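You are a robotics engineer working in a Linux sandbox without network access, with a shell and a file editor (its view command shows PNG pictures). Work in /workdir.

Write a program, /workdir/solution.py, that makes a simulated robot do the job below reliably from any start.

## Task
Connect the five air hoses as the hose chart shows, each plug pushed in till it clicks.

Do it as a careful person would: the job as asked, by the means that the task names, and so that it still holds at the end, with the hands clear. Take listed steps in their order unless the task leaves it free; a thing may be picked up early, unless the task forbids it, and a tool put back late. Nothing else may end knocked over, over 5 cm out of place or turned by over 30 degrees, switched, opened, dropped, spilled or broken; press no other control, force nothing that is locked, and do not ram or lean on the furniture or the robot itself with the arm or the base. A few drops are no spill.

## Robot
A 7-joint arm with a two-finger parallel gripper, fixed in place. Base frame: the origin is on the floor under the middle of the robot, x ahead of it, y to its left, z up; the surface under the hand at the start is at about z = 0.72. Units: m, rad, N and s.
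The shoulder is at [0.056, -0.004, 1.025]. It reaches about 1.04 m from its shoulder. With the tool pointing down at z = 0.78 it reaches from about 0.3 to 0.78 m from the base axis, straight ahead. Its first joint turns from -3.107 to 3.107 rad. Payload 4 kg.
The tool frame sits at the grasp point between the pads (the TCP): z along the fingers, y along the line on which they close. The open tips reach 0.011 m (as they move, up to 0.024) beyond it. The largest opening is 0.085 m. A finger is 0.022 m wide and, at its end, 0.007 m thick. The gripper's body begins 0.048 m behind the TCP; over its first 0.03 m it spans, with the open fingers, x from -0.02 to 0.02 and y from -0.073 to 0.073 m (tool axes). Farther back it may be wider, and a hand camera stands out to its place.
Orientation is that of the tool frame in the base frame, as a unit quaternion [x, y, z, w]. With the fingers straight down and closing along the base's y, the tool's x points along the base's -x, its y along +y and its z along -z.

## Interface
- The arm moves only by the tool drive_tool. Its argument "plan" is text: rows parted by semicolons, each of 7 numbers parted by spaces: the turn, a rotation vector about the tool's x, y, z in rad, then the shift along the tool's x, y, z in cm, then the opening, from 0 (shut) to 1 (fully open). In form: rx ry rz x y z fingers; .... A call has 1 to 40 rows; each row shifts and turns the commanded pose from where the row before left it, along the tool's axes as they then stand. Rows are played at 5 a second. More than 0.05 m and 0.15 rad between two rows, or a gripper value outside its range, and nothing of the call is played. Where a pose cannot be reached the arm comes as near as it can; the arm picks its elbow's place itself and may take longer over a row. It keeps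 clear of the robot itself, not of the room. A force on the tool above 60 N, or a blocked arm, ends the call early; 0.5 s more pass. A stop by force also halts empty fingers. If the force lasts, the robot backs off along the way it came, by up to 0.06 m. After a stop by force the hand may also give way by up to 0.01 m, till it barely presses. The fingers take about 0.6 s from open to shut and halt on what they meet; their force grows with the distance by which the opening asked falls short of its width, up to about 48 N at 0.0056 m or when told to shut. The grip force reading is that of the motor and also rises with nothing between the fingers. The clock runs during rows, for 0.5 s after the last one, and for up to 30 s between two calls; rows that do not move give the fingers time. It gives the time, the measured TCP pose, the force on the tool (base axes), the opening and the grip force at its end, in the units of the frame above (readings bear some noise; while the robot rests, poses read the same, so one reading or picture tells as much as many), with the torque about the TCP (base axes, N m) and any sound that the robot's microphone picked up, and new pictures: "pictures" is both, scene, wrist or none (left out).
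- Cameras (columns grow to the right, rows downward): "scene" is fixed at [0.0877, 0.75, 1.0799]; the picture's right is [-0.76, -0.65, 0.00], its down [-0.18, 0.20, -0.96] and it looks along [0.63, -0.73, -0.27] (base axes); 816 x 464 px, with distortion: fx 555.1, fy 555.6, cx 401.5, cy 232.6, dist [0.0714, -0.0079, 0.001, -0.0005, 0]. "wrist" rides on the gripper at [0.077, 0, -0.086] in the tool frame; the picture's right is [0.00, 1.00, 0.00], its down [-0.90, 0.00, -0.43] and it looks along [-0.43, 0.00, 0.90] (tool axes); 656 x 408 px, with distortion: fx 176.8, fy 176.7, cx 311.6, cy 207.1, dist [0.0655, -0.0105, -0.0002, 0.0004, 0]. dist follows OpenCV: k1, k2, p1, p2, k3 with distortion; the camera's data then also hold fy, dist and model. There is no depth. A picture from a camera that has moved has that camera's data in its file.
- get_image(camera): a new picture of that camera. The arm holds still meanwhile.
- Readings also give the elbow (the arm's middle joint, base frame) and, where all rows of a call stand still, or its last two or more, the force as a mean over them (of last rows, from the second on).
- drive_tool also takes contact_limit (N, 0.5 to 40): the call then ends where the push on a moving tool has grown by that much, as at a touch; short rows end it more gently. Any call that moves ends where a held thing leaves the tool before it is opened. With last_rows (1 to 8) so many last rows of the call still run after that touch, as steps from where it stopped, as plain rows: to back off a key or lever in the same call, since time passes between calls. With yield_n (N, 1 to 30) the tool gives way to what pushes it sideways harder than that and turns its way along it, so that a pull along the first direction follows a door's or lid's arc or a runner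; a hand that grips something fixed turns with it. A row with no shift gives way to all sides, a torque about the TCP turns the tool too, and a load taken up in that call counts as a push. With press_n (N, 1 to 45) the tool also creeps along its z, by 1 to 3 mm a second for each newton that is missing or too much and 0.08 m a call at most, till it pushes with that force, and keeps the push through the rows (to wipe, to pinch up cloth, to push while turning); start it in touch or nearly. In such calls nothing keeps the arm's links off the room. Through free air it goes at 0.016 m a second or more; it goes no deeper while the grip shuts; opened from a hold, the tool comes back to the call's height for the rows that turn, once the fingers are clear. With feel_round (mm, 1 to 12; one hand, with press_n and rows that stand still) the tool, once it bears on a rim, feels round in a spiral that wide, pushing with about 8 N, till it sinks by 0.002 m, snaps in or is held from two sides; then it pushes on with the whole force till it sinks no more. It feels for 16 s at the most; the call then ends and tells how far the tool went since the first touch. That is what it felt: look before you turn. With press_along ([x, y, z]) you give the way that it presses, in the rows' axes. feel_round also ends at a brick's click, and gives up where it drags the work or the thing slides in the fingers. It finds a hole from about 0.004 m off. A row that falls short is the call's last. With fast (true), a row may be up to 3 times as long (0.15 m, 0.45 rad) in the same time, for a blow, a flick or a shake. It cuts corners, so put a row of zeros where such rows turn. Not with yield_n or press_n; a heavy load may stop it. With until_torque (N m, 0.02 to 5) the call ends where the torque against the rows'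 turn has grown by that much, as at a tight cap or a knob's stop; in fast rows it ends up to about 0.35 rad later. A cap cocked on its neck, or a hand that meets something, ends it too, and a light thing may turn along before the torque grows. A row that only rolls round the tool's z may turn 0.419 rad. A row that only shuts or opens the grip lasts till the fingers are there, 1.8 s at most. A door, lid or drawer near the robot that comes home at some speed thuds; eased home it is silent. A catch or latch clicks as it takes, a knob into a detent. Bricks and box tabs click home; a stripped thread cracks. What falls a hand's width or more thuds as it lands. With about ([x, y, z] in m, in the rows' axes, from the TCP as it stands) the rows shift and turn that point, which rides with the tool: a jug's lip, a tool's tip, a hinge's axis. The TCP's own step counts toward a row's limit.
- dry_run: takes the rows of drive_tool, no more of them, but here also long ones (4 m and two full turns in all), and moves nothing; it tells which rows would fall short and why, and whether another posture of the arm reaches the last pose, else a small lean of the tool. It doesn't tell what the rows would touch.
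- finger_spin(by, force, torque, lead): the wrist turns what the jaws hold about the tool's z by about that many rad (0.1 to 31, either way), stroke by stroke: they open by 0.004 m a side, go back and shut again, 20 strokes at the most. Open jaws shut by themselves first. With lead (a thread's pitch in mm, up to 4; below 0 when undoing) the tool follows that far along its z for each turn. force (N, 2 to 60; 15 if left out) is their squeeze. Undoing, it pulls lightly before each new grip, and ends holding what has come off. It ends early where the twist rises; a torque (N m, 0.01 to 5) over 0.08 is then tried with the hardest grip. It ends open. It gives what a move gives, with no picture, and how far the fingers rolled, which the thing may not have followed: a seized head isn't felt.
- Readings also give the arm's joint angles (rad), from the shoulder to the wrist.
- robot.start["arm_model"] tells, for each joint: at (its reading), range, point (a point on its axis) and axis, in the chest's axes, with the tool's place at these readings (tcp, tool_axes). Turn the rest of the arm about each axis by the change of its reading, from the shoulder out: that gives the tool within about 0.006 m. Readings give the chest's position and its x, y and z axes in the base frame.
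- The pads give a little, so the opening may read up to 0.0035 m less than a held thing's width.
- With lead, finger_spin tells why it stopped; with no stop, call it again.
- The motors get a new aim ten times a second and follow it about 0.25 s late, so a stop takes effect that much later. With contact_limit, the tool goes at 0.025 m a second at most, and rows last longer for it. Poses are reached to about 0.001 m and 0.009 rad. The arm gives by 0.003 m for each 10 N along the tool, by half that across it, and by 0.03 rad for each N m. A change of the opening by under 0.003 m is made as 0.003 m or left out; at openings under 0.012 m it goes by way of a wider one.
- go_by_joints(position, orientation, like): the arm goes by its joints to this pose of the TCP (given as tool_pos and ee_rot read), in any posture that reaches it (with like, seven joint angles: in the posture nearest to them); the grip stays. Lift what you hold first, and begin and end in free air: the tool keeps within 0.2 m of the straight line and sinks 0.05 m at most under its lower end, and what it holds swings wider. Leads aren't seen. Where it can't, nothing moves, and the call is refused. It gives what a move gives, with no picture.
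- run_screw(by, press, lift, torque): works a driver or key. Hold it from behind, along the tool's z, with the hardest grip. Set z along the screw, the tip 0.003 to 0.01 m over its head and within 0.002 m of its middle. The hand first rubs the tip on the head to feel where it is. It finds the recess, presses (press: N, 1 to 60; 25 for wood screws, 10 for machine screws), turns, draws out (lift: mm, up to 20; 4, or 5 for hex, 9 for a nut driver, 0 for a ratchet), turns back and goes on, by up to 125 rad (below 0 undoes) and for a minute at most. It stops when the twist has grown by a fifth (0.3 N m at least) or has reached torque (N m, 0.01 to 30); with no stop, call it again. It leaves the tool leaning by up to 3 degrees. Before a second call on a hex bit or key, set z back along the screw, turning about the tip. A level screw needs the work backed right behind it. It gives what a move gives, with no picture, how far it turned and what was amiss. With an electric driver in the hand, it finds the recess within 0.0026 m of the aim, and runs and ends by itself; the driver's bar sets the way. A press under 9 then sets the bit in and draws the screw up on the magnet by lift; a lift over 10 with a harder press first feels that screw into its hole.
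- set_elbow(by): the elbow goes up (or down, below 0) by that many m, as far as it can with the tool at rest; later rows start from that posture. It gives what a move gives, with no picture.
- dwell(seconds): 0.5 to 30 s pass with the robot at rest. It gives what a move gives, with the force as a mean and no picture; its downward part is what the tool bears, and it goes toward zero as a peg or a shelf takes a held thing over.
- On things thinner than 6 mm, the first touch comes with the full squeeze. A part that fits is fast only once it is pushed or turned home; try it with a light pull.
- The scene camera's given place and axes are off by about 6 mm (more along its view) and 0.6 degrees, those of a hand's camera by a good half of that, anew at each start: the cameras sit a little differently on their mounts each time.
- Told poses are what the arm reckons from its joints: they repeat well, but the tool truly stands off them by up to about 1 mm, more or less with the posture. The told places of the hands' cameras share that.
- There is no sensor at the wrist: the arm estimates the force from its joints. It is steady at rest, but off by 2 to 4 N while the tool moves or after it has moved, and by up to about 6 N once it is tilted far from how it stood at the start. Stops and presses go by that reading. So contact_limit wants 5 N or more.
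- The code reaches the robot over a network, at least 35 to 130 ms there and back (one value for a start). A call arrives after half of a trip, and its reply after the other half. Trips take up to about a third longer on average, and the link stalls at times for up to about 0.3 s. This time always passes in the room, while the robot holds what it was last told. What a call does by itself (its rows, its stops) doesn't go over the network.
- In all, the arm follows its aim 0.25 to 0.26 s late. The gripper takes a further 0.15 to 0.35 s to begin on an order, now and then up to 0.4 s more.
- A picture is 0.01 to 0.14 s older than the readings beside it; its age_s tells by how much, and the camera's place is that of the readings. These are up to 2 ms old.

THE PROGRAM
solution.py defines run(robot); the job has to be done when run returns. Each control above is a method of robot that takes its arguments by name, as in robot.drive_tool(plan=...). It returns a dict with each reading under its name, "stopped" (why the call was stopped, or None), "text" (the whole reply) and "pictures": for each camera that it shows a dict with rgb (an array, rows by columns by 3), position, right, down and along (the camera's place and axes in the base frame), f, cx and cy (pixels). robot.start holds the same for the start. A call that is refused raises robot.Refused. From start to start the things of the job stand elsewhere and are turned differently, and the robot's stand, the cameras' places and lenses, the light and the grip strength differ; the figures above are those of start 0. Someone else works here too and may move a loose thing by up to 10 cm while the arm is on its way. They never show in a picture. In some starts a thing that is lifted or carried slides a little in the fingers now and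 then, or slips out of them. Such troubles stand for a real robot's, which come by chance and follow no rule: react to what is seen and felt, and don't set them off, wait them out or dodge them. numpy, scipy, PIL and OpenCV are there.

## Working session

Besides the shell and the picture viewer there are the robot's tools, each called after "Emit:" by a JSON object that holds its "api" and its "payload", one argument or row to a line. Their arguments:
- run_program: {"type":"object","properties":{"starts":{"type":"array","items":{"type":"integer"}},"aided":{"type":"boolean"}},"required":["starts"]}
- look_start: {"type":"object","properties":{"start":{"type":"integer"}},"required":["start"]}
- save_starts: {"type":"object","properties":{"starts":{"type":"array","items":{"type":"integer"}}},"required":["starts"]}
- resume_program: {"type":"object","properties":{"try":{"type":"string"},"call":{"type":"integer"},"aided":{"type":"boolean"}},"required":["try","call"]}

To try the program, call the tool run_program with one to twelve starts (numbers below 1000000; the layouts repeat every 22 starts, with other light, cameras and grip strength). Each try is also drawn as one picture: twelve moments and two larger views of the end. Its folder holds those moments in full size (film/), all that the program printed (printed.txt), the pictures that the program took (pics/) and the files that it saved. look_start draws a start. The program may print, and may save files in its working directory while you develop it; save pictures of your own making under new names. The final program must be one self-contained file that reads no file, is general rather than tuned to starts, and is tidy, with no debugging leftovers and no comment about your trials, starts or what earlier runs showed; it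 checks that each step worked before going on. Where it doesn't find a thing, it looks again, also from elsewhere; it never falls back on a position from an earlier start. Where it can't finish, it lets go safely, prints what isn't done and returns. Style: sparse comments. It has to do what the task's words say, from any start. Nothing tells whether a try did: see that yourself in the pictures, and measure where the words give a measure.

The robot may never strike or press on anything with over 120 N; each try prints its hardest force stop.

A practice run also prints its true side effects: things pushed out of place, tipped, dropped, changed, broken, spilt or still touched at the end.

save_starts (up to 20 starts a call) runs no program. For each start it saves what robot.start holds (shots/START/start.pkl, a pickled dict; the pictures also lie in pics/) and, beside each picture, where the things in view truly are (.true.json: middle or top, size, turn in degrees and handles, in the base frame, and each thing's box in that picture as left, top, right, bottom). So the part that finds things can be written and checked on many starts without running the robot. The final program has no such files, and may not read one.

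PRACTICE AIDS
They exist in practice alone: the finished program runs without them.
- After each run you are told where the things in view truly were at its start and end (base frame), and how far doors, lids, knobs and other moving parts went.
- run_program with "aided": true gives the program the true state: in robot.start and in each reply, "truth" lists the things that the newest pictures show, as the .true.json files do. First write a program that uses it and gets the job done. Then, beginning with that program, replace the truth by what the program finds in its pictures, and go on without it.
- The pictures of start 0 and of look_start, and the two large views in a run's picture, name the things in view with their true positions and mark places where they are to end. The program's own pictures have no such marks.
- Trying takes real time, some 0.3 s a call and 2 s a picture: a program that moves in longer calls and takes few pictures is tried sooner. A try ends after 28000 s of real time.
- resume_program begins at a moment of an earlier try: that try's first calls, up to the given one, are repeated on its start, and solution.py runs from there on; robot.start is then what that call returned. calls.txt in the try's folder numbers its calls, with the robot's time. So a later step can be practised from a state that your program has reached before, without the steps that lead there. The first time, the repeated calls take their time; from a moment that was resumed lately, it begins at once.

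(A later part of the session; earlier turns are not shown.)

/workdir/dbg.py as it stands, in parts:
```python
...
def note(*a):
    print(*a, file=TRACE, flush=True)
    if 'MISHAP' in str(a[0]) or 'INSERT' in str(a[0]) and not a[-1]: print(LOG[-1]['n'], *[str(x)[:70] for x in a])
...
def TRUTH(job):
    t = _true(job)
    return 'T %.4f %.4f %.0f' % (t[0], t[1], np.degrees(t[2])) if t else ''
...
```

```bash
cd /workdir && cat src/30_plug.py src/40_arm.py
```

```text
# A plug's parts along its axis, from its middle: (from, to, radius, radius).
HOSE_END, FERRULE = (-0.040, -0.0241, 0.003, 0.003), (-0.0241, -0.0148, 0.0032, 0.0044)
BODY, STEM = (-0.0148, 0.0099, 0.0074, 0.0074), (0.0099, 0.0235, 0.0028, 0.0028)
PLUG_RADIUS, PLUG_TIP = BODY[2], STEM[1]
STEEPEST = rad(22)
HUE_RANGE = {"red": (0.08, 0.5), "yellow": (0.08, 0.48), "green": (0.06, 0.32), "blue": (0.08, 0.38)}


def pointing(yaw, pitch=0.0):
    return np.stack(np.broadcast_arrays(np.cos(yaw) * np.cos(pitch), np.sin(yaw) * np.cos(pitch), np.sin(pitch)), -1)


def draw_plug(camera, centre, axis, window, fine=4):
    """The share of each pixel of the window that the hose's end, ferrule, body and stem cover."""
    left, top, width, height = window
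    across = np.cross(axis, centre - camera.position)
    across /= np.linalg.norm(across)
    angles = np.linspace(0, 2 * PI, 24, endpoint=False)[:, None]
    ring = np.cos(angles) * across + np.sin(angles) * np.cross(axis, across)
    level = (camera.position - centre) @ axis
    parts = list(enumerate((HOSE_END, FERRULE, BODY, STEM)))
    canvas = np.zeros((height * fine, width * fine, 4), np.uint8)
    for k, (s0, s1, r0, r1) in sorted(parts, key=lambda p: -max(p[1][0] - level, level - p[1][1])):
        pixels = camera.project(centre + np.r_[s0 * axis + r0 * ring, s1 * axis + r1 * ring])
        corners = np.round(((pixels - [left, top] + 0.5) * fine - 0.5) * 16).astype(np.int32)
        cv2.fillConvexPoly(canvas, cv2.convexHull(corners), (255 * np.eye(4)[k]).tolist(), cv2.LINE_8, 4)
    return cv2.GaussianBlur(cv2.resize(canvas, (width, height), interpolation=cv2.INTER_AREA) / 255, (0, 0), 0.7)


def descend(cost, count):
    simplex = np.r_[np.zeros((1, count)), 1.5 * np.eye(count)]
    best = minimize(cost, np.zeros(count), method="Nelder-Mead",
                    options={"initial_simplex": simplex, "xatol": 0.1, "fatol": 0.01})
    return best.x, best.fun


class View:
    """A wrist picture with its camera in the rig frame."""

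    def __init__(self, reply, rig):
        self.rig = rig
        self.camera = rig.camera(reply["pictures"]["wrist"])
        self.in_hand = hand_camera(reply, rig.mount)
        self.free = finger_free(reply, rig.mount)
        self.image = white_balanced(self.camera.picture["rgb"])
        hue = hues(self.image)
        self.stains = {colour: np.clip((hue[colour] - low) / (high - low), 0, 1.1)
                       for colour, (low, high) in HUE_RANGE.items()}
        light = np.log(self.image.max(2) + 4)
        rays = self.camera.rays(np.stack(np.mgrid[:light.shape[0], :light.shape[1]][::-1], -1))
        spots = self.camera.position + rays * (rig.table - self.camera.position[2]) / np.minimum(rays[..., 2:], -1e-3)
        self.on_table = (self.free * (spots[..., 0] > EDGE + 0.002)).astype(np.float32)
        ground = (cv2.GaussianBlur(light * self.on_table, (0, 0), 16)
                  / (cv2.GaussianBlur(self.on_table, (0, 0), 16) + 1e-6))
        grey = np.clip((0.26 - np.max(list(hue.values()), axis=0)) / 0.08, 0, 1)
        self.stains["black"] = np.clip((ground - light) / 0.4, -1.2, 1.1) * grey * self.on_table

    def telling(self, colour):
        """1 where the picture tells whether that colour is there: black shows only against the table."""
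        return self.on_table if colour == "black" else self.free

    def shows(self, points):
        """Whether neither the gripper nor the rig hides the points."""
        ray = self.camera.position - points
        clear = sample(self.free, self.camera.project(points)) > 0.99
        for height in (0.012, 0.035, 0.06, 0.085):
            above = points + ray * (np.maximum(self.rig.table + height - points[..., 2:], 0) / ray[..., 2:])
            clear &= ~((above[..., 0] > (-0.002 if height == 0.035 else 0.018)) & (above[..., 0] < 0.092)
                       & (above[..., 1] > -0.208) & (above[..., 1] < 0.282))
        return clear

    def likeness(self, colour, centres, yaws):
        """A quick measure of how well plugs lying at these places and headings match the picture."""
        axis, ray = pointing(yaws), centres - self.camera.position
        across = np.cross(axis, ray)
        width = np.linalg.norm(across, axis=-1, keepdims=True)
        overhang = 0.006 * np.abs((axis * ray).sum(-1, keepdims=True)) / width

        def mean(lengths, widths, outward=0):
            s, w = (a.ravel()[:, None, None] / 1000 for a in np.meshgrid(lengths, widths))
            pixels = self.camera.project(centres + (s + outward * overhang) * axis + w * across / width)
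            seen = sample(self.telling(colour), pixels) > 0.99
            value = np.maximum(sample(self.stains[colour], pixels), -2 if outward else 0)
            value = (value * seen).sum(0) / np.maximum(seen.sum(0), 1)
            return np.where(seen.mean(0) > 0.4, value, np.nan)

        along = (-11, -5, 1, 6)
        body = np.minimum.reduce([mean(along, [-5]), mean(along, [5]), mean([-11], [-4, 4]), mean([6], [-4, 4])])
        body = 0.5 * (body + mean(along, (-4, 0, 4)))
        flanks = np.nan_to_num(0.5 * (mean(along, [10.5]) + mean(along, [-10.5])))
        ahead = np.nan_to_num(mean((13, 18), (-1.5, 0, 1.5), 1))
        hose = np.nan_to_num(mean((-29, -33, -37), (-1.5, 1.5)) - mean((-29, -33, -37), (-6.5, 6.5)))
        neck = np.nan_to_num(mean([-18], (-2, 0, 2), -1))
        # A shadow can outweigh a black body, so there the bright metal ends count for more.
        weight = 0.3 if colour == "black" else 0.8
        return np.nan_to_num(weight * body - 0.3 * flanks - (1.4 - weight) * np.maximum(ahead, neck) + 0.25 * hose, nan=-1)

    def matcher(self, colour, centre, axis):
        """A function that tells, for plugs near this one, what share of the picture's pattern they leave open."""
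        camera = self.camera
        spine = camera.project(centre + np.outer([-0.028, 0.018], axis))
        margin = int(0.011 * camera.focal[0] / max((centre - camera.position) @ camera.axes[:, 2], 0.05)) + 1
        low = np.maximum(spine.min(0).astype(int) - margin, 0)
        high = np.minimum(spine.max(0).astype(int) + margin + 1, self.free.shape[::-1])
        if (high - low).min() < 5 or (spine < 0).any():
            return None
        box = np.s_[low[1]:high[1], low[0]:high[0]]
        near = np.zeros(self.free[box].shape, np.uint8)
        cv2.line(near, *(spine - low).astype(int).tolist(), 1, 2 * margin)
        used = (near > 0) & (self.telling(colour)[box] > 0)
        if used.sum() < 0.4 * near.sum():
            return None
        values = self.stains[colour][box][used] + 2

        def misfit(centre, axis):
            hose, ferrule, body, stem = np.moveaxis(draw_plug(camera, centre, axis, (*low, *(high - low))), 2, 0)
            terms = [body + hose]
            if colour == "black":
                terms += [-ferrule - 0.7 * stem, body - cv2.GaussianBlur(body, (0, 0), 0.2 * margin) * body]
            model = np.stack([term[used] for term in terms] + [np.ones(len(values))], 1)
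            matt = values + body[used] * np.maximum(2.2 - values, 0) * (colour == "black")
            return np.mean((model @ nnls(model, matt)[0] - matt) ** 2) / (matt.var() + 0.005)

        return misfit

    def glint(self, centre, yaw):
        """How much brighter than its body both metal ends of a lying black plug are. Shadows have no such ends."""
        spine = self.camera.project(centre + np.outer([FERRULE[0], PLUG_TIP], unit(yaw))).astype(int)
        size = np.array(self.free.shape[::-1])
        low, high = np.clip(spine.min(0) - 20, 0, size - 1), np.clip(spine.max(0) + 21, 1, size)
        box = np.s_[low[1]:high[1], low[0]:high[0], None]
        shares = draw_plug(self.camera, centre, unit(yaw), (*low, *(high - low))) ** 3 * self.free[box]
        _, ferrule, body, stem = (shares * self.metal("black")[box]).sum((0, 1)) / (shares.sum((0, 1)) + 1e-6)
        return min(ferrule, stem) - body if body > 0 else 0.0

    def fit_plug(self, colour, centre, yaw):
        """Fits a lying plug's drawing to the picture: (centre, yaw, score)."""
        for _ in range(3):
            misfit = self.matcher(colour, centre, unit(yaw))
            if misfit is None:
                return centre, yaw, 0.0
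            x, rest = descend(lambda x: misfit(centre + [x[0] / 1000, x[1] / 1000, 0], unit(yaw + x[2] / 20)), 3)
            centre, yaw = centre + [x[0] / 1000, x[1] / 1000, 0], wrap(yaw + x[2] / 20)
            if np.linalg.norm(x) < 2.5:
                score = 0.35 * (1 - rest) + 0.75 * self.glint(centre, yaw) if colour == "black" else 1 - rest
                return centre, yaw, score
        return centre, yaw, 0.0

    def plugs(self, colour, around, reach, guesses=()):
        """The plugs of that colour that lie near a place, best first, as (centre, yaw, score)."""
        steps = np.arange(-reach, reach, 0.0025)
        cells = grid(around[0] + steps, around[1] + steps, self.rig.table + PLUG_RADIUS)
        seen = self.shows(cells) & (cells[..., 0] > EDGE - 0.01)
        flat = np.abs(sample(self.stains[colour], self.camera.project(cells))) * seen
        blob = (ndimage.gaussian_filter(flat, 2) - 0.7 * ndimage.gaussian_filter(flat, 6)) * seen
        centres = cells.reshape(-1, 3)[np.argsort(-blob, axis=None)[:min((blob > 0.2).sum(), 1500)]]
        if not len(centres):
            return []
        yaws = np.arange(30) * rad(12)
        scores = np.array([self.likeness(colour, centres, np.full(len(centres), yaw)) for yaw in yaws])
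        fitted = [self.fit_plug(colour, *guess) for guess in guesses]
        while scores.max() > 0.3 and len(fitted) < 14:
            i, j = np.unravel_index(scores.argmax(), scores.shape)
            fitted.append(self.fit_plug(colour, centres[j], yaws[i]))
            alike = np.abs(wrap(yaws - yaws[i])) < rad(30), np.linalg.norm(centres - centres[j], axis=1) < 0.007
            scores[np.outer(*alike)] = 0
        found = []
        for plug in sorted(fitted, key=lambda p: -p[2]):
            if self.shows(plug[0][None])[0] and all(np.linalg.norm(plug[0] - other[0]) > 0.02 for other in found):
                found.append(plug)
        return found

    def metal(self, colour):
        """A picture in which a plug's bare metal stands out from its body and its hose."""
        return np.log(self.image.mean(2) + 10) if colour == "black" else -0.6 * np.minimum(self.stains[colour], 1)

    def held_plug(self, colour, expected, resting=False):
        """Fits the rims of the plug between the fingers: (how far ahead of the TCP, how far beyond it, pitch, score).

        One picture can't tell depth, so that is kept near the expected one; a resting plug stands higher if tilted.
        """
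        metal = self.metal(colour)
        slope = (ndimage.gaussian_filter(metal, (0.8, 1), order=(1, 0))
                 - 0.8 * ndimage.gaussian_filter(metal, (2.5, 1), order=(1, 0)))
        ahead, beyond, pitch = np.meshgrid(np.arange(-0.02, 0.028, 0.0004), expected[1] + np.arange(-0.005, 0.0021, 0.0005),
                                           expected[2] + rad(np.arange(-30, 30.1, 1.5)), indexing="ij")

        def rim(along, radius):
            arc = np.linspace(-1, 1, 7).reshape(-1, 1, 1, 1)
            up = radius * np.cos(arc)
            points = np.broadcast_arrays(up * np.sin(pitch) - along * np.cos(pitch) - ahead, radius * np.sin(arc),
                                         beyond - along * np.sin(pitch) - up * np.cos(pitch))
            return np.tanh(sample(slope, self.in_hand.project(np.stack(points, -1))).mean(0) / 0.1)

        bleed = 0.0 if colour == "black" else 0.0003
        score = (rim(FERRULE[0] + 0.0007 - bleed, FERRULE[2]) - rim(FERRULE[1] + 0.0002, FERRULE[3])
                 + rim(BODY[1] + 0.0004 + bleed, BODY[3]))
        if colour == "black":
            score += 0.5 * np.abs(rim(STEM[1] + 0.0008, STEM[3])) - 0.4
        sunk = beyond - expected[1] + resting * 0.009 * np.abs(np.sin(pitch - expected[2]))
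        doubt = 0.1 * (sunk / 0.001) ** 2 + (0.05 if resting else 0.3) * ((pitch - expected[2]) / rad(15)) ** 2
        doubt[pitch > max(expected[2], STEEPEST)] = np.inf
        best = np.unravel_index((score - doubt).argmax(), score.shape)
        return ahead[best], beyond[best], pitch[best], score[best]

    def plug_in_port(self, colour, port):
        """Where along u the middle of the plug in that port is, seen from above; None if the port is empty."""
        us, metal = np.arange(-0.026, -0.004, 0.0005), self.metal(colour)

        def mean(start, end, radius):
            points = self.rig.port(port) + grid(np.linspace(start, end, 9), [-0.0012, 0, 0.0012], radius).reshape(-1, 3)
            return sample(metal, self.camera.project(points + us[:, None, None] * [1, 0, 0])).mean(1)

        ferrule, body, hose = mean(-0.024, -0.016, 0.0035), mean(-0.014, 0.0, 0.007), mean(-0.03, -0.0255, 0.003)
        return us[(2 * ferrule - body - hose).argmax()] if (ferrule - np.maximum(body, hose)).max() > 0.18 else None

    def flat(self, colour, points):
        """The stain of that colour at points on the table; 0 where they are hidden."""
        return np.clip(sample(self.stains[colour], self.camera.project(points)), 0, 1) * self.shows(points)

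    def clutter(self, points, besides=None):
        """How much there is of any other hose at points on the table."""
        return np.max([np.clip(self.flat(colour, points) * 2 - 1, 0, 1) * (0.4 if colour == "black" else 1)
                       for colour in CHART if colour != besides], axis=0)

    def trace(self, colour, start, yaw, length):
        """Follows a hose on the table from a place and heading on: points 4 mm apart."""
        paths = np.array([[[start[0], start[1], self.rig.table + 0.004]]])
        yaws, scores = np.array([yaw]), np.zeros(1)
        turns = rad(np.array([-16, -8, -3, 0, 3, 8, 16]))
        for _ in range(int(length / 0.008)):
            yaws = (yaws[:, None] + turns).ravel()
            paths = np.repeat(paths, len(turns), 0)
            new = paths[:, -1:] + pointing(yaws)[:, None] * np.array([[0.004], [0.008]])
            aside = pointing(yaws + PI / 2)[:, None] * 0.007
            ridge = self.flat(colour, new) - 0.5 * np.minimum(self.flat(colour, new + aside), self.flat(colour, new - aside))
            gain = np.where(self.shows(new), np.maximum(ridge, 0.4 * self.clutter(new, colour)), 0.3).sum(1)
            scores = (scores[:, None] - 6 * turns ** 2).ravel() + gain
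            paths = np.concatenate([paths, new], 1)
            order = np.argsort(-scores)
            places = np.round(np.c_[paths[order, -1, :2] / 0.002, yaws[order] / 0.15])
            kept = order[np.sort(np.unique(places, axis=0, return_index=True)[1])[:80]]
            paths, yaws, scores = paths[kept], yaws[kept], scores[kept]
        return paths[0]

    def covered(self, colour, path):
        """At how many points of its path a hose lies under another."""
        others = np.max([self.flat(other, path) for other in CHART if other != colour], axis=0)
        return int(((others > 0.5) & (self.flat(colour, path) < 0.35)).sum())


class Arm:
    """Keeps the commanded pose and turns poses of the rig frame into rows."""

    def __init__(self, robot):
        self.robot, self.reply = robot, robot.start
        self.rig = Rig(0.0, 0.0, 0.0)
        self.opening = min(self.reply["gripper_width"], FULL_OPEN)
        self.heard = ""
        self.begin_here()

    def begin_here(self):
        self.position, self.axes = self.measured()
        # The yaw is counted on through whole turns, in step with the last joint.
        near = self.bearing - PI + self.reply["joint angles"][6]
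        self.yaw = near + wrap(np.arctan2(-self.axes[1, 0], -self.axes[0, 0]) - near)

    @property
    def bearing(self):
        return np.arctan2(self.position[1], self.position[0])

    @property
    def tangled(self):
        """Whether the shoulder or the wrist is bent the way that soon brings a joint to its end."""
        joints = self.reply["joint angles"]
        return joints[1] < -0.1 or joints[5] < 0 or abs(wrap(joints[0] - self.bearing)) > 1.7

    def untangle(self):
        """Rises high over the table and goes to the usual posture, by joints and in short stretches."""
        pose = self.pose
        self.go((*pose[:2], self.rig.table + 0.42, pose[3]))
        model, start = self.robot.start["arm_model"], np.array(self.reply["joint angles"])
        for joints in np.linspace(start, [self.bearing, 0.15, 0, 1.45, 0, 1.55, 0], 6)[1:]:
            position, turn = np.array(model["tcp"]), Rotation.from_matrix(np.transpose(model["tool_axes"]))
            for point, axis, change in list(zip(model["point"], model["axis"], joints - model["at"]))[::-1]:
                step = Rotation.from_rotvec(change * np.array(axis))
                position, turn = point + step.apply(position - point), step * turn
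            self.reply = self.robot.go_by_joints(position=(position + self.reply["chest position"]).tolist(),
                                                 orientation=turn.as_quat().tolist(), like=joints.tolist())
            self.begin_here()

    def measured(self):
        return np.array(self.reply["tool_pos"]), Rotation.from_quat(self.reply["ee_rot"]).as_matrix()

    def local(self, position, axes):
        yaw, pitch, roll = Rotation.from_matrix(axes * [-1, 1, -1]).as_euler("ZYX")
        yaw = self.yaw + wrap(yaw - self.yaw) - self.rig.yaw
        return np.r_[(position - self.rig.origin) @ self.rig.axes, yaw, -pitch, roll]

    @property
    def pose(self):
        return self.local(self.position, self.axes)

    @property
    def actual(self):
        return self.local(*self.measured())

    @property
    def force(self):
        return np.array(self.reply.get("mean force", self.reply["contact_force"])) @ self.rig.axes

    def leaned(self, pose, may_pitch=True):
        """The pose with the least lean that keeps the wrist neither too near the shoulder nor too far."""
        offset = pose[:3] - (SHOULDER - self.rig.origin) @ self.rig.axes
        outward = np.arctan2(offset[1], offset[0]) - pose[3]
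        way = np.array([-np.cos(outward) * may_pitch, -np.sin(outward)])
        way /= np.linalg.norm(way) + 1e-9
        for lean in sorted(rad(np.arange(-35, 36)), key=abs):
            leaned = np.r_[pose[:4], lean * way]
            if NEAREST <= np.linalg.norm(offset - HAND_LENGTH * tool_axes(leaned)[:, 2]) <= FARTHEST:
                return leaned
        return np.r_[pose[:4], 0, 0]

    def steps(self, poses, step, turn):
        here, out = self.pose, []
        for pose in poses:
            pose = self.leaned(np.array(pose)) if len(pose) == 4 else np.array(pose)
            change = pose - here
            n = int(np.ceil(max(np.linalg.norm(change[:3]) / step, np.abs(change[3:]).sum() / turn, 1e-9)))
            out += [here + change * (k + 1) / n for k in range(n)]
            here = pose
        return [(self.rig.origin + self.rig.axes @ p[:3], self.rig.axes @ tool_axes(p), self.rig.yaw + p[3])
                for p in out]

    def plan(self, steps):
        position, axes, rows = self.position, self.axes, []
        for next_position, next_axes, _ in steps:
            turn = Rotation.from_matrix(axes.T @ next_axes).as_rotvec()
            shift = 100 * (next_position - position) @ axes
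            rows.append(" ".join(f"{x:.6f}" for x in (*turn, *shift, self.opening / FULL_OPEN)))
            position, axes = next_position, next_axes
        return "; ".join(rows)

    def go(self, *poses, step=0.04, turn=0.14, opening=None, rest=1, look=False, limit=None):
        """Moves through the poses. Gives False if the move was stopped on its way."""
        if opening is not None:
            self.opening = opening
        steps = self.steps(poses or [self.pose], step, turn)
        steps += steps[-1:] * rest
        far = np.linalg.norm(steps[-1][0] - self.position) > 0.012
        self.heard = ""
        while steps:
            batch, steps = steps[:40], steps[40:]
            options = {"contact_limit": limit} if limit else {}
            if look and not steps:
                options["pictures"] = "wrist"
            self.reply = self.robot.drive_tool(plan=self.plan(batch), **options)
            self.heard += str(self.reply.get("heard", ""))
            if "on the row's line" in str(self.reply["stopped"]):
                self.resume_on(batch)
                return False
            if self.reply["stopped"] or "out of reach" in self.reply["text"]:
                self.yaw = min(batch, key=lambda b: np.linalg.norm(b[1] - self.measured()[1]))[2]
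                self.position, self.axes = self.measured()
                return False
            self.position, self.axes, self.yaw = batch[-1]
        if far and np.linalg.norm(self.force) < 5:
            self.catch_up()
        return True

    def catch_up(self):
        """Stops leave the commanded pose a little uncertain; in free air the readings tell it."""
        position, axes = self.measured()
        self.position = self.position + 0.4 * (position - self.position)
        self.axes = self.axes @ Rotation.from_rotvec(0.3 * Rotation.from_matrix(self.axes.T @ axes).as_rotvec()).as_matrix()

    def strongest(self):
        """The level push that the wrist's joints can bear, with the fingers pointing down."""
        bend, roll = self.reply["joint angles"][5:]
        return min(WRIST_TORQUE / HAND_LENGTH / max(abs(np.cos(roll)), abs(np.sin(roll) * np.sin(bend))), 50)

    def resume_on(self, batch):
        """After a stop the commanded pose lies on the rows' line, as far along as the tool got."""
        position, axes = self.measured()
        line = [(self.position, self.axes, self.yaw)] + batch
        options = []
        for (p0, a0, yaw), (p1, a1, _) in zip(line, line[1:]):
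            turn = Rotation.from_matrix(a0.T @ a1).as_rotvec()
            options += [(p0 + t * (p1 - p0), a0 @ Rotation.from_rotvec(t * turn).as_matrix(), yaw)
                        for t in np.linspace(0, 1, 21)]
        self.position, self.axes, self.yaw = min(
            options, key=lambda o: np.linalg.norm(o[0] - position) + 0.02 * np.linalg.norm(o[1] - axes))

    def grip(self, opening, look=False):
        self.go(opening=opening, rest=4, look=look)
        return self.reply["gripper_width"]
```

```bash
cd /workdir && cat src/50_job.py
```

```text
class Mishap(Exception):
    """A step did not work."""


# Couplers, blocks, signs, piston rod and chart: the low and the high corner, with z from the table.
OBSTACLES = np.array([[(0, -0.2, 0.029), (0.025, 0.269, 0.051)], [(0.025, -0.208, 0), (0.1, 0.277, 0.072)],
                      [(0.024, -0.2, 0), (0.07, 0.27, 0.097)], [(0.045, -0.228, 0.03), (0.065, -0.2, 0.05)],
                      [(0.12, -0.24, 0), (0.43, 0.29, 0.275)]])
CAMERA_CASE = np.mgrid[0.035:0.095:5j, -0.045:0.045:7j, -0.12:-0.078:2j].reshape(3, -1).T
SEATED = -0.011
CARRY_HEIGHT = 0.35


def rig_distance(points, table, plugged=()):
    """How near the points come to the rig, with a plug in each of these ports."""
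    boxes = np.array([*OBSTACLES, *([(-0.075, PORTS[port] - 0.008, 0.03), (0, PORTS[port] + 0.008, 0.048)] for port in plugged)])
    points = (points - [0, 0, table])[..., None, :]
    return np.linalg.norm(np.maximum(np.maximum(boxes[:, 0] - points, points - boxes[:, 1]), 0), axis=-1).min()


def on_left(colour):
    return PORTS[CHART[colour][1]] > 0


class Job:
    def __init__(self, robot):
        self.arm = Arm(robot)
        self.joined, self.not_home, self.bad_grips = set(), set(), []
        self.failures = dict.fromkeys(CHART, 0)
        self.seat = self.free_force = self.colour = None

    @property
    def rig(self):
        return self.arm.rig

    @property
    def table(self):
        return self.arm.rig.table

    def move(self, *poses, **options):
        if not self.arm.go(*poses, **options):
            raise Mishap(self.arm.reply["stopped"] or "a pose is out of reach")

    def look(self, *poses, **options):
        self.move(*poses, look=True, **options)
        return View(self.arm.reply, self.rig)

    def above(self, pose):
        """The way to a pose, over everything that stands on the table."""
        here = self.arm.pose
        height = max(self.table + 0.12, min(here[2], pose[2]))
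        return np.r_[here[:2], max(here[2], height), here[3:]], np.r_[pose[:2], max(pose[2], height), pose[3:]], pose

    def look_down(self, u, v, height):
        """A view from above, which leaves the hand open and the wrist in its usual posture."""
        pose = (u, v, self.table + height, -PI)
        if self.arm.go(*self.above(pose), opening=FULL_OPEN, look=True) and not self.arm.tangled:
            return View(self.arm.reply, self.rig)
        self.arm.untangle()
        self.arm.go((u, v, self.table + CARRY_HEIGHT, -PI), pose)
        return self.look()

    def strain(self, place, yaw):
        """How far past its half turn the last joint would have to go there, were the elbow kept upright."""
        line = place + self.rig.origin @ self.rig.axes
        return abs(PI + yaw - np.arctan2(line[1], line[0])) - PI

    def route(self, colour):
        """The port to begin a hose with, and the yaw to come at it with."""
        inner, outer = CHART[colour]
        natural = 0 if on_left(colour) else -2 * PI
        other = -2 * PI - natural
        strain = self.strain(self.rig.port(inner), natural)
        if strain < max(self.strain(self.rig.port(outer), other), rad(10)):
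            return outer, natural
        return inner, other

    def handy(self, place, yaw, side):
        """The yaw, by whole turns, that the wrist can take at that place and that is nearest to the side."""
        yaws = wrap(yaw + PI) - PI + 2 * PI * np.array([-1, 0, 1])
        return min(yaws, key=lambda y: abs(y - side) + 100 * max(self.strain(place, y) - rad(12), 0))

    # Finding the rig

    def spot(self):
        score, x, y, yaw = spot_rig(Camera.told(self.arm.reply["pictures"]["wrist"]))
        note("spot", score)  # dev
        if score > 1.2:
            self.arm.rig = Rig(x, y, yaw)
        return score > 1.2

    def find_rig(self):
        arm = self.arm
        high = self.table + CARRY_HEIGHT
        elsewhere = [(0.42 * np.cos(b), 0.42 * np.sin(b), high, b - PI) for b in (0, 0.6, -0.6, 1.2, -1.2)]
        found = self.spot()
        if arm.tangled:
            arm.untangle()
        while not found:
            if not elsewhere:
                raise Mishap("the rig was not found")
            self.move((*arm.pose[:2], high, arm.pose[3]), elsewhere.pop(0), look=True)
            found = self.spot()
        wound = arm.pose[3] < -PI
        self.move((-0.06, 0.03, high - 0.04, arm.pose[3]), (-0.06, 0.03, self.table + 0.2, rad(-335 if wound else -25)), look=True)
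        self.spot()
        self.touch_table(rad(-270 if wound else -90))
        tour = [(-0.055, 0.22, 0.065, -10), (-0.045, 0.12, 0.11, -20), (-0.06, 0.02, 0.065, -35),
                (-0.09, -0.1, 0.065, -90), (-0.09, 0.15, 0.065, -90), (-0.09, 0.15, 0.065, -270),
                (-0.09, -0.1, 0.065, -270), (-0.06, 0.08, 0.065, -325), (-0.045, -0.03, 0.11, -340),
                (-0.055, -0.15, 0.065, -350)]
        replies = []
        for _ in range(2):
            for u, v, height, yaw in tour[::-1] if arm.pose[3] < -PI else tour:
                arm.go((u, v, self.table + height, rad(yaw)), look=True, opening=FULL_OPEN)
                replies.append(arm.reply)
            count = self.rig.fit(replies)
            note("fit", count, self.table, self.rig.mount.round(4))  # dev
            if count >= 15:
                return
        raise Mishap("the ports were not found")

    def touch_table(self, yaw):
        view = View(self.arm.reply, self.rig)
        patch = grid(np.arange(-0.02, 0.02, 0.003), np.arange(-0.02, 0.02, 0.003), self.table + 0.003)
        v = min((0.03, -0.02, 0.08), key=lambda v: round(view.clutter(patch + [-0.08, v, 0]).mean(), 1))
        self.move((-0.08, v, self.table + 0.08, yaw), opening=0.015)
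        if self.arm.go((-0.08, v, self.table + 0.034, yaw), step=0.005, limit=8):
            self.arm.go((-0.08, v, self.table - 0.02, yaw), step=0.001, limit=6)
        self.rig.table = self.arm.actual[2] - tip_reach(0.015)
        self.move((-0.08, v, self.table + 0.08, yaw))

    # Picking a loose hose up

    def low(self, spot, yaw, opening=2 * PLUG_RADIUS, pitch=None, gap=0.0012):
        """The pose whose finger tips, just off the table, have a plug at that spot between them."""
        pose = self.arm.leaned(np.r_[spot[:2], self.table + 0.025, yaw])
        if pitch is not None:
            pose[4] = pitch
        axes = tool_axes(pose)
        height = gap + np.abs(axes[2]) @ [0.011, opening / 2 + 0.007, tip_reach(opening)]
        pose[:3] = np.r_[spot[:2], self.table + PLUG_RADIUS] + axes[:, 2] * (height - PLUG_RADIUS) / axes[2, 2]
        return pose

    def clearance(self, pose, opening, plugged):
        points = np.concatenate([*gripper_parts(opening), CAMERA_CASE])
        return rig_distance(pose[:3] + points @ tool_axes(pose).T, self.table, plugged)

    def choose_grip(self, view, colour, centre, yaw, plugged):
        """The best way to take a lying plug: (cost, pose, opening), or None if there is no room."""
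        yaw = self.handy(centre, yaw, self.route(colour)[1])
        finger = np.array([(x, side, z) for x in np.linspace(-0.012, 0.012, 7) for side in (-1, 1) for z in (0, 0.004, 0.008)])
        options = []
        for pitch, ahead in ((None, 0), (None, -0.004), (-20, 0), (-30, 0.003), (-42, 0.005)):
            for opening, twist in ((0.03, 0), (0.03, -12), (0.03, 12), (0.021, 0)):
                spot = centre + (ahead - GRIP_BEHIND) * unit(yaw)
                pose = self.low(spot, yaw + rad(twist), pitch=pitch and rad(pitch))
                if self.clearance(pose, opening, plugged) > 0.003:
                    prints = (spot - [0, 0, 0.004] + finger[:, :1] * unit(pose[3])
                              + finger[:, 1:2] * (opening / 2 + finger[:, 2:] - 0.002) * unit(pose[3] + PI / 2))
                    failed = sum(np.linalg.norm(bad[:2] - pose[:2]) < 0.01 and abs(bad[3] - pose[3]) < rad(7)
                                 and wide == opening for bad, wide in self.bad_grips)
                    cost = (10 * view.clutter(prints, colour).mean() + 3 * abs(pose[4]) + 50 * abs(ahead)
                            + abs(twist) / 50 + 0.2 * (opening < 0.025) + failed)
                    options.append((cost, pose, opening))
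        return min(options, key=lambda option: option[0], default=None)

    def loose_plug(self, view, colour, around, reach, guesses=()):
        """The plug of that colour that is best to take: (centre, yaw) or None."""
        found = [(centre, yaw, score) for centre, yaw, score in view.plugs(colour, around, reach, guesses)
                 if score > 0.65 and centre[0] < 0.2]
        note("  plugs", colour, [(c[:2].round(3).tolist(), round(np.degrees(y)), round(float(s), 2)) for c, y, s in found])  # dev
        best = max(found, key=lambda p: p[2] - 2 * max(p[0][0], 0) - 0.1 * np.cos(p[1]), default=None)
        return best and best[:2]

    def next_hose(self, colours):
        """Looks over the table for the hose that is best to take next: (colour, centre, yaw, path, view)."""
        own = 0.36 if on_left(colours[0]) else -0.29
        alike = [colour for colour in colours if on_left(colour) == on_left(colours[0])]
        for u, v in ((0, own), (0, own * 0.45), (0, own * 1.35), (0.08, own), (0, -own * 0.2), (0, -own)):
            high = self.look_down(-0.02, v, 0.26)
            near = self.look_down(u - 0.09, v, 0.15)
            options = []
            for rank, colour in enumerate(alike):
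                plug = self.loose_plug(near, colour, (u - 0.06, v), 0.17)
                grip = plug and self.choose_grip(near, colour, *plug, self.joined)
                if grip:
                    centre, yaw = plug
                    path = high.trace(colour, centre - 0.028 * unit(yaw), yaw + PI, 0.23)
                    later = self.choose_grip(near, colour, *plug, set(PORTS) - set(CHART[colour]))
                    boxed_in = not later or later[0] > grip[0] + 0.3
                    in_front = -0.215 < centre[1] < 0.285
                    cost = (0.6 * rank + 0.4 * high.covered(colour, path) + (-3 if boxed_in else grip[0])
                            - 1.5 * in_front + 1.5 * self.failures[colour])
                    note("  cost", colour, round(cost, 2), "covered", high.covered(colour, path), "grip", round(grip[0], 2), boxed_in)  # dev
                    options.append((cost, colour, centre, yaw, path, near))
            if options:
                return min(options, key=lambda option: option[0])[1:]
        self.failures[colours[0]] += 2
        raise Mishap(f"the {colours[0]} hose was not found")

    def holds_plug(self):
        return 0.0125 < self.arm.reply["gripper_width"] < 0.0165

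    def see_seat(self, colour, resting=False):
        """Looks how the plug sits in the closed fingers. Gives whether that could be told."""
        *seat, score = View(self.arm.reply, self.rig).held_plug(colour, self.seat, resting)
        note("  seat", colour, resting, "%.4f %.4f %.1f %.2f" % (seat[0], seat[1], np.degrees(seat[2]), score), TRUTH(self))  # dev
        if score > 1.3:
            self.seat = np.array(seat)
        return score > 1.3

    def see_resting_seat(self, colour):
        pose = self.arm.actual
        depth = (self.table + PLUG_RADIUS - pose[2]) / tool_axes(pose)[2, 2]
        self.seat = np.array([GRIP_BEHIND, depth, -pose[4]])
        return self.see_seat(colour, resting=True)

    def take(self, colour, centre, yaw, view):
        """Closes the fingers on a lying plug. Gives whether the grip is square."""
        grip = self.choose_grip(view, colour, centre, yaw, self.joined)
        for _ in range(3):
            hover = grip[1] - np.r_[0.065 * tool_axes(grip[1])[:, 2], 0, 0, 0]
            while self.clearance(hover, 0.04, self.joined) < 0.005:
                hover[2] += 0.01
            view = self.look(*self.above(hover), opening=0.04)
            plug = (self.loose_plug(view, colour, centre, 0.025, [(centre, yaw)])
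                    or self.loose_plug(view, colour, centre, 0.12))
            if not plug:
                raise Mishap("the plug is not where it was")
            moved = np.linalg.norm(plug[0] - centre) > 0.01 or abs(wrap(plug[1] - yaw)) > rad(20)
            centre, yaw = plug
            grip = self.choose_grip(view, colour, centre, yaw, self.joined)
            if not grip:
                raise Mishap("there is no room for the fingers")
            if not moved:
                break
        _, pose, opening = grip
        self.bad_grips.append((pose, opening))
        self.move(np.r_[pose[:2], max(hover[2] - 0.015, pose[2] + 0.05), pose[3:]], opening=opening, step=0.01, rest=2)
        if not self.arm.go(pose, step=0.005, limit=8 + 4 * min(self.failures[colour], 3)):
            if self.arm.actual[2] > pose[2] + 0.002:
                raise Mishap("the fingers met something")
        self.arm.grip(0, look=True)
        if not self.holds_plug():
            raise Mishap("the fingers missed the plug")
        self.bad_grips.pop()
        return abs(pose[4]) < rad(12)

    def drag_out(self, colour):
        """Draws a plug that has too little room round it out onto the open table, and lets it go."""
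        pose = self.arm.pose
        v = max(pose[1], 0.32) if pose[1] > 0 else min(pose[1], -0.24)
        goal = np.r_[min(pose[0] - 0.05, -0.09), v, pose[2], -PI, pose[4:]]
        lift = np.array([0, 0, 0.012, 0, 0, 0])
        self.move(pose + lift, goal + lift, goal + 0.1 * lift, step=0.012, turn=0.08)
        self.arm.grip(0.026)
        self.move(goal + 6 * lift)

    def lift(self, colour, path):
        """Takes the held hose off the table, clear of the rig."""
        pose = self.arm.pose
        outward = 1 if pose[1] > 0.035 else -1
        inside = (path[:, 0] > 0.035) & (path[:, 0] < 0.085) & (path[:, 1] > -0.2) & (path[:, 1] < 0.27)
        if inside.sum() > 5:
            tunnel = path[inside][0]
            self.move(pose + [0, 0, 0.012, 0, 0, 0], step=0.01)
            self.move((-0.3, tunnel[1] + outward * 0.05, self.table + 0.04, -PI), step=0.005, turn=0.05, limit=15)
            self.move((-0.22, tunnel[1] + outward * 0.1, self.table + 0.17, -PI), step=0.02)
            pose = self.arm.pose
        v = max(pose[1], 0.33) if outward > 0 else min(pose[1], -0.27)
        if rig_distance(path + [0, 0, 0.03], self.table) < 0.015 and inside.sum() <= 5:
            self.move((*pose[:2], self.table + 0.04, pose[3]), (pose[0], v, self.table + 0.05, pose[3]), step=0.015)
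        self.move((pose[0], v, self.table + 0.2, pose[3]), (-0.04, v, self.table + CARRY_HEIGHT, pose[3]), step=0.03, look=True)

    # Plugging in

    def holding(self, centre, yaw):
        """The pose that puts the held plug level at that place."""
        ahead, beyond, pitch = self.seat
        pose = self.arm.leaned(np.r_[centre + [0, 0, beyond], yaw], may_pitch=False)
        pose[4] = -pitch
        pose[:3] = centre - tool_axes(pose) @ [-ahead, 0, beyond]
        return pose

    def plug_place(self):
        pose = self.arm.actual
        return pose[:3] + tool_axes(pose) @ [-self.seat[0], 0, self.seat[1]]

    def line_up(self, colour, place, side):
        for _ in range(3):
            self.move(self.holding(place, side), step=0.015, turn=0.08, rest=2, look=True)
            if not self.holds_plug():
                raise Mishap("the plug slipped out")
            before = self.seat
            self.see_seat(colour)
            if (np.abs(self.seat - before) < [0.003, 0.002, rad(4)]).all():
                return

    def push(self, farthest):
        """Pushes on step by step, rocking the plug so that it does not bind. Gives whether it clicked."""
        arm = self.arm
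        start, free, stalls = arm.pose, self.free_force, 0
        pose, held = start.copy(), np.array([-self.seat[0], 0, self.seat[1]])
        rocks = rad(np.array([(0, 0, 7), (0, 2.5, 0), (0, 0, 7), (2, 0, 0)]))
        for count in range(24):
            force = arm.force - free
            missed = count > 2 and self.plug_place()[0] + PLUG_TIP < 0.0035
            if "snap" in arm.heard or missed or arm.actual[0] > farthest or stalls > 4:
                break
            if -force[0] < arm.strongest() - 3:
                pose[:3] += np.r_[0.003, np.clip(force[1:] * 0.00015, -0.001, 0.001)]
                pose[4] = start[4] + rad(0.06) * max(-force[0], 0)
            else:
                stalls += 1
            rock = rocks[stalls % 4] * (-force[0] > 11)
            poses = [pose + np.r_[0, 0, 0, way * rock] for way in (1, -1)]
            for rocked in poses:
                rocked[:3] += (tool_axes(pose) - tool_axes(rocked)) @ held
            arm.go(*poses, pose, step=0.0015, turn=0.07)
        clicked = "snap" in arm.heard
        note("  push", clicked, "F %.0f" % -force[0], "depth %.4f" % (self.plug_place()[0] + PLUG_TIP), "stalls", stalls)  # dev
        arm.go(np.r_[arm.actual[0] - 0.0005, start[1:]], step=0.005)
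        return clicked

    def push_from_behind(self, port, side):
        """Pushes a plug that rests in its port by its shoulder, with the fingers round the ferrule."""
        self.seat = np.array([0.011 - BODY[0], 0.018, 0.0])
        behind = self.holding(self.rig.port(port) + [-0.022, 0, 0], side)
        self.move(behind, opening=0.022, step=0.01)
        self.arm.grip(0.0095)
        self.free_force = self.arm.force
        self.arm.go(behind + [0.005, 0, 0, 0, 0, 0], step=0.002, limit=10)
        return self.push(SEATED + 0.003 - self.seat[0])

    def let_go(self):
        self.arm.grip(0.022)
        pose = self.arm.pose
        self.move(pose + [-0.003, 0, 0.04, 0, 0, 0], np.r_[pose[:4] + [-0.015, 0, 0.085, 0], 0, 0], step=0.02)

    def insert(self, colour, port, side):
        mouth = self.rig.port(port)
        self.move(self.holding(mouth + [-0.055, 0, 0.03], side), step=0.025, turn=0.1)
        for dv, dz in ((0, 0), (0, 2.5), (0, -2.5), (0, 5), (0, -5), (2.5, 0), (-2.5, 0), (0, 0)):
            line = mouth + [0, dv / 1000, dz / 1000]
            self.line_up(colour, line + [-0.044, 0, 0], side)
            self.move(self.holding(line + [-PLUG_TIP - 0.005, 0, 0], side), step=0.005)
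            self.free_force = self.arm.force
            self.arm.go(self.holding(line + [-0.0165, 0, 0], side), step=0.002, limit=12)
            clicked = self.push(-0.0115)
            if not clicked and self.plug_place()[0] + PLUG_TIP > 0.005:
                self.arm.grip(0.022)
                clicked = self.push_from_behind(port, side)
                note("  INSERT from behind", colour, port, clicked, False)  # dev
                break
            if clicked:
                break
        note("  INSERT", colour, port, clicked)  # dev
        if not clicked:
            raise Mishap(f"the plug did not click into port {port}")
        self.joined.add(port)
        self.let_go()

    def press_home(self, port):
        self.colour = next(colour for colour in CHART if port in CHART[colour])
        self.failures[self.colour] += 1
        self.not_home.remove(port)
        mouth = self.rig.port(port)
        side = min((0, -2 * PI), key=lambda yaw: self.strain(mouth, yaw))
        self.move(*self.above((-0.05, mouth[1], self.table + 0.12, side)), opening=0.022)
        self.push_from_behind(port, side)
        self.let_go()

    def first_end(self, colours):
        colour, centre, yaw, path, view = self.next_hose(colours)
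        self.colour = colour
        if not self.take(colour, centre, yaw, view):
            return self.drag_out(colour)
        if self.see_resting_seat(colour) and not -0.003 < self.seat[0] < 0.0145:
            raise Mishap("the plug is not well between the fingers")
        port, side = self.route(colour)
        pose, height, v = self.arm.pose, self.table + CARRY_HEIGHT, self.rig.sides[port]
        if abs(pose[3] - side) < rad(70) and pose[0] < -0.03:
            self.move((*pose[:2], self.table + 0.045, pose[3]), (-0.06, pose[1], self.table + 0.1, pose[3]), step=0.02)
        else:
            self.lift(colour, path)
            self.move((-0.04, np.clip(self.arm.pose[1], -0.27, 0.33), height, (pose[3] + side) / 2), (0.0, v, height, side),
                      step=0.03, turn=0.12)
            self.move((-0.085, v, height - 0.08, side), (-0.085, v, self.table + 0.12, side), step=0.03)
        self.insert(colour, port, side)

    # Fetching the end that hangs over the table's edge

    def lane(self, start, end):
        """How far from the ports a plug is best led along the table from one v to another."""
        vs, depth = np.linspace(start, end, 20), 0.135
        for ports in CHART.values():
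            if self.joined.issuperset(ports):
                a, b = (PORTS[port] for port in ports)
                within = np.clip(1 - ((2 * vs - a - b) / (abs(a - b) + 0.02)) ** 2, 0, 1)
                depth = max(depth, 0.065 + (0.11 - 0.19 * abs(a - b)) * np.sqrt(within).max())
        return -min(depth, 0.153)

    def pinch_hose(self, colour, port):
        """Pinches a hose about half way from the port that it is plugged into. Gives the length up to there."""
        tail = self.rig.port(port) + [SEATED + FERRULE[0], 0, 0]
        view = self.look_down(-0.16, tail[1], 0.15)
        ray = tail - view.camera.position
        path = view.trace(colour, view.camera.position + ray * (self.table + 0.004 - view.camera.position[2]) / ray[2], PI, 0.2)
        lengths = np.r_[0, np.cumsum(np.linalg.norm(np.diff(path, axis=0), axis=1))] + tail[0] - path[0, 0]
        options = []
        for k in np.flatnonzero((lengths > 0.115) & (lengths < 0.155) & (np.minimum.accumulate(path[:, 0]) > EDGE + 0.014)):
            along = path[k + 2] - path[k - 3]
            yaw = np.arctan2(along[1], along[0])
            patch = path[k] + grid(np.linspace(-0.012, 0.012, 7), np.linspace(-0.024, 0.024, 17), 0) @ turn_z(yaw).T
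            seen = view.flat(colour, path[k - 3:k + 3]).mean()
            options.append((10 * view.clutter(patch, colour).mean() + 10 * abs(lengths[k] - 0.14) - seen, seen, k, yaw))
        _, seen, k, yaw = min(options, default=(0, 0, 0, 0))
        note("  hose", path[k].round(3), round(np.degrees(yaw)), round(seen, 2), round(lengths[k], 3))  # dev
        if seen < 0.3:
            raise Mishap(f"the {colour} hose was not found")
        pinch = self.low(path[k], self.handy(path[k], yaw, -PI), gap=0.0025)
        self.move(pinch + [0, 0, 0.05, 0, 0, 0], pinch + [0, 0, 0.03, 0, 0, 0], opening=0.034, step=0.025)
        self.arm.go(pinch, step=0.005, limit=8)
        if not 0.003 < self.arm.grip(0) < 0.008:
            raise Mishap("the fingers missed the hose")
        return lengths[k]

    def fetch(self, colour, port, sweep):
        """Swings a hose's free end onto the table and runs the fingers along it to the plug."""
        arm, v = self.arm, self.rig.sides[port]

        def station(aside, degrees, inward=0.0, **options):
            return self.low(np.array([lane + inward, v + sweep * aside]), -PI - sweep * rad(degrees), **options)

        length = self.pinch_hose(colour, port)
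        lane = max(self.lane(v + sweep * 0.07, v + sweep * 0.21), -0.035 - 0.84 * length)
        aside = np.sqrt((0.885 * length) ** 2 - (lane + 0.035) ** 2)
        pose, up = arm.pose, np.array([0, 0, 1, 0, 0, 0])
        raised = 0.88 * pose[:2] + 0.12 * np.array([-0.035, v])
        self.move((*raised, self.table + 0.11, pose[3]), station(aside - 0.015, 100) + 0.075 * up, step=0.02)
        self.move(station(aside, 100) + 0.013 * up, step=0.015)
        arm.go(station(aside, 95, gap=0.0015), step=0.004, limit=8)
        if arm.reply["gripper_width"] < 0.003:
            raise Mishap("the hose slipped out")
        arm.grip(0.016)
        self.move(station(aside + 0.025, 80, gap=0.0015), step=0.008)
        before = aside + 0.04
        aside = max(0.142 + 1.1 * (lane + 0.135) - 0.006 * self.failures[colour], before + 0.005)
        natural = 97 + 370 * (lane + 0.135)
        for _ in range(8):
            if aside > before:
                # With the fingers askew, the plug's shoulder cannot catch on them.
                self.move(*(station(s, 55, 0.006, opening=0.046, gap=0.002) for s in (before, aside)),
                          opening=0.046, step=0.008, turn=0.1)
            else:
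                arm.grip(0.024)
            self.move(station(aside, natural), opening=0.03, step=0.004)
            width = arm.grip(0, look=True)
            if not 0.003 < width < 0.0165:
                break
            ahead = 0.023
            if self.holds_plug():
                self.see_resting_seat(colour)
                ahead = self.seat[0]
                if -0.003 < ahead < 0.0145:
                    return
            before, aside = aside, aside + ahead - 0.009
        raise Mishap("the plug got away")

    def second_end(self, colour):
        self.colour = colour
        first, second = sorted(CHART[colour], key=lambda port: port not in self.joined)
        sweep = np.sign(PORTS[second] - PORTS[first])
        side = -PI - sweep * PI
        self.fetch(colour, first, sweep)
        pose = self.arm.pose
        self.move((*pose[:2], self.table + 0.09, pose[3]),
                  (-0.075, self.rig.sides[second] + sweep * 0.03, self.table + 0.1, side + sweep * rad(30)), step=0.02, turn=0.1)
        self.insert(colour, second, side)

    # The whole job

    def survey(self):
        """Looks which plugs are in their ports and which of these stand out. Two views have to agree on a change."""
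        views = [self.look_down(-0.06, v, 0.13) for v in (0.25, 0.18, 0.08, 0.0, -0.1, -0.18)]
        for colour, ports in CHART.items():
            for port in ports:
                nearest = sorted(views, key=lambda view: abs(view.camera.position[1] - PORTS[port]))[:2]
                places = [u for u in (view.plug_in_port(colour, port) for view in nearest) if u is not None]
                note("  survey", port, np.round(places, 4))  # dev
                if not places:
                    self.joined.discard(port)
                    self.not_home.discard(port)
                elif (max(places) < SEATED - 0.0028) if port in self.joined else (len(places) == 2):
                    note("  MISHAP survey", port, np.round(places, 4))  # dev
                    self.joined.add(port)
                    self.not_home.add(port)

    def let_go_safely(self):
        """Lays down whatever is held and raises the hand."""
        arm = self.arm
        pose = arm.pose
        if arm.opening == 0 and arm.reply["gripper_width"] > 0.003 and pose[2] > self.table + 0.045:
            u = np.clip(pose[0], -0.13, -0.1) if np.cos(pose[3]) < 0.5 else -0.06
            arm.go((u, *pose[1:4]), (u, pose[1], min(pose[2], self.table + 0.09), pose[3]), step=0.02)
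            arm.go((u, pose[1], self.table + 0.03, pose[3]), step=0.005, limit=10)
        arm.grip(max(arm.opening, 0.022))
        pose = arm.pose
        arm.go(pose + [0, 0, 0.04, 0, 0, 0], (*pose[:2], max(pose[2] + 0.04, self.table + 0.13), pose[3]), step=0.02)

    def unfinished(self):
        return [colour for colour in ("yellow", "red", "black", "blue", "green")
                if not self.joined.issuperset(CHART[colour]) or self.not_home.intersection(CHART[colour])]

    def connect_all(self):
        surveyed, shaken = False, False
        for _ in range(50):
            left = [colour for colour in self.unfinished() if self.failures[colour] < 6]
            if surveyed and not left:
                return
            loose = [port for colour in left for port in CHART[colour] if port in self.not_home]
            begun = [colour for colour in left if self.joined.intersection(CHART[colour])]
            self.colour, surveyed = None, False
            try:
                if shaken or not left:
                    shaken = False
                    self.survey()
                    surveyed = True
                elif loose:
                    self.press_home(loose[0])
                elif begun:
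                    self.second_end(begun[0])
                else:
                    self.first_end(left)
            except (Mishap, self.arm.robot.Refused) as mishap:
                note("  MISHAP", self.colour, mishap)  # dev
                if self.colour:
                    self.failures[self.colour] += 1
                    shaken = True
                self.let_go_safely()


def run(robot):
    job = Job(robot)
    try:
        job.find_rig()
        job.connect_all()
        job.move(*job.above((-0.1, 0.03, job.table + 0.28, -PI)))
    except (Mishap, robot.Refused) as mishap:
        print("Stopped:", mishap)
        job.let_go_safely()
    for colour in job.unfinished():
        print(f"Not done: the {colour} hose, {' to '.join(CHART[colour])}")
```

```bash
cd /workdir && cat > build_final.sh <<'EOF'
cd /workdir; cat src/[0-9]*.py | grep -v '# dev$' > final.py; python3 -m pyflakes final.py; python3 -c "import ast;ast.parse(open('final.py').read())"
grep -n 'note(\|TRUTH\|open(\|truth' final.py; awk 'length>125{print FILENAME": "FNR": "length}' final.py; wc final.py
EOF
sh build_final.sh; grep -n '#' final.py; ls; ls shots | head -100 | tr '\n' ' '; ls shots/1001 shots/1001/pics
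```

```text
final.py: 672: 129
final.py: 760: 131
final.py: 806: 127
final.py: 925: 128
final.py: 1057: 128
final.py: 1126: 129
 1198  7164 60996 final.py
259:# A plug's parts along its axis, from its middle: (from, to, radius, radius).
352:        # A shadow can outweigh a black body, so there the bright metal ends count for more.
522:        # The yaw is counted on through whole turns, in step with the last joint.
661:# Couplers, blocks, signs, piston rod and chart: the low and the high corner, with z from the table.
739:    # Finding the rig
787:    # Picking a loose hose up
927:    # Plugging in
1040:    # Fetching the end that hangs over the table's edge
1100:                # With the fingers askew, the plug's shoulder cannot catch on them.
1129:    # The whole job
a.pkl
b1.py
ba0.py
black.pkl
blue.pkl
build.sh
build_final.sh
c0.pkl
c1.pkl
c2.pkl
c3.pkl
cands.pkl
coarse.py
dbg.py
dev.py
exp1.py
exp2.py
exp_head.py
ext.pkl
final.py
green.pkl
lay.py
lib.py
lying.pkl
mkblack.py
pics
post.py
red.pkl
resume.py
runs
shots
show.py
solution.py
src
src_013
src_016
start0
t1.py
t10.py
t11.py
t12.py
t13.py
t14.py
t15.py
t16.py
t17.py
t18.py
t19.py
t2.py
t20.py
t21.py
t22.py
t23.py
t24.py
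t25.py
t26.py
t27.py
t28.py
t29.py
t3.py
t30.py
t31.py
t32.py
t4.py
t5.py
t6.py
t7.py
t8.py
t9.py
tq.py
tr.sh
v
yellow.pkl
z2.py
0 1 10 1001 1002 1003 1004 1005 1006 1007 1008 1009 1010 1011 1012 1013 1014 1015 1016 1017 1018 1019 1020 1021 1022 1023 1024 1025 1026 1027 1028 1029 1030 1031 1032 1033 1034 1035 1036 1037 1038 1039 1040 1041 1042 1043 1044 1045 1046 1047 1048 1049 1050 1051 1052 1053 1054 1055 1056 1057 1058 1059 1060 1061 1062 1063 1064 1065 1066 1067 1068 1069 1070 1071 1072 1073 1074 1075 1076 1077 1078 1079 1080 11 12 121 13 14 15 16 17 18 19 2 20 21 22 23 3 4 shots/1001:
pics
start.pkl

shots/1001/pics:
000_scene.json
000_scene.png
000_scene.true.json
000_wrist.json
000_wrist.png
000_wrist.true.json
python3.13: No module named pyflakes
```

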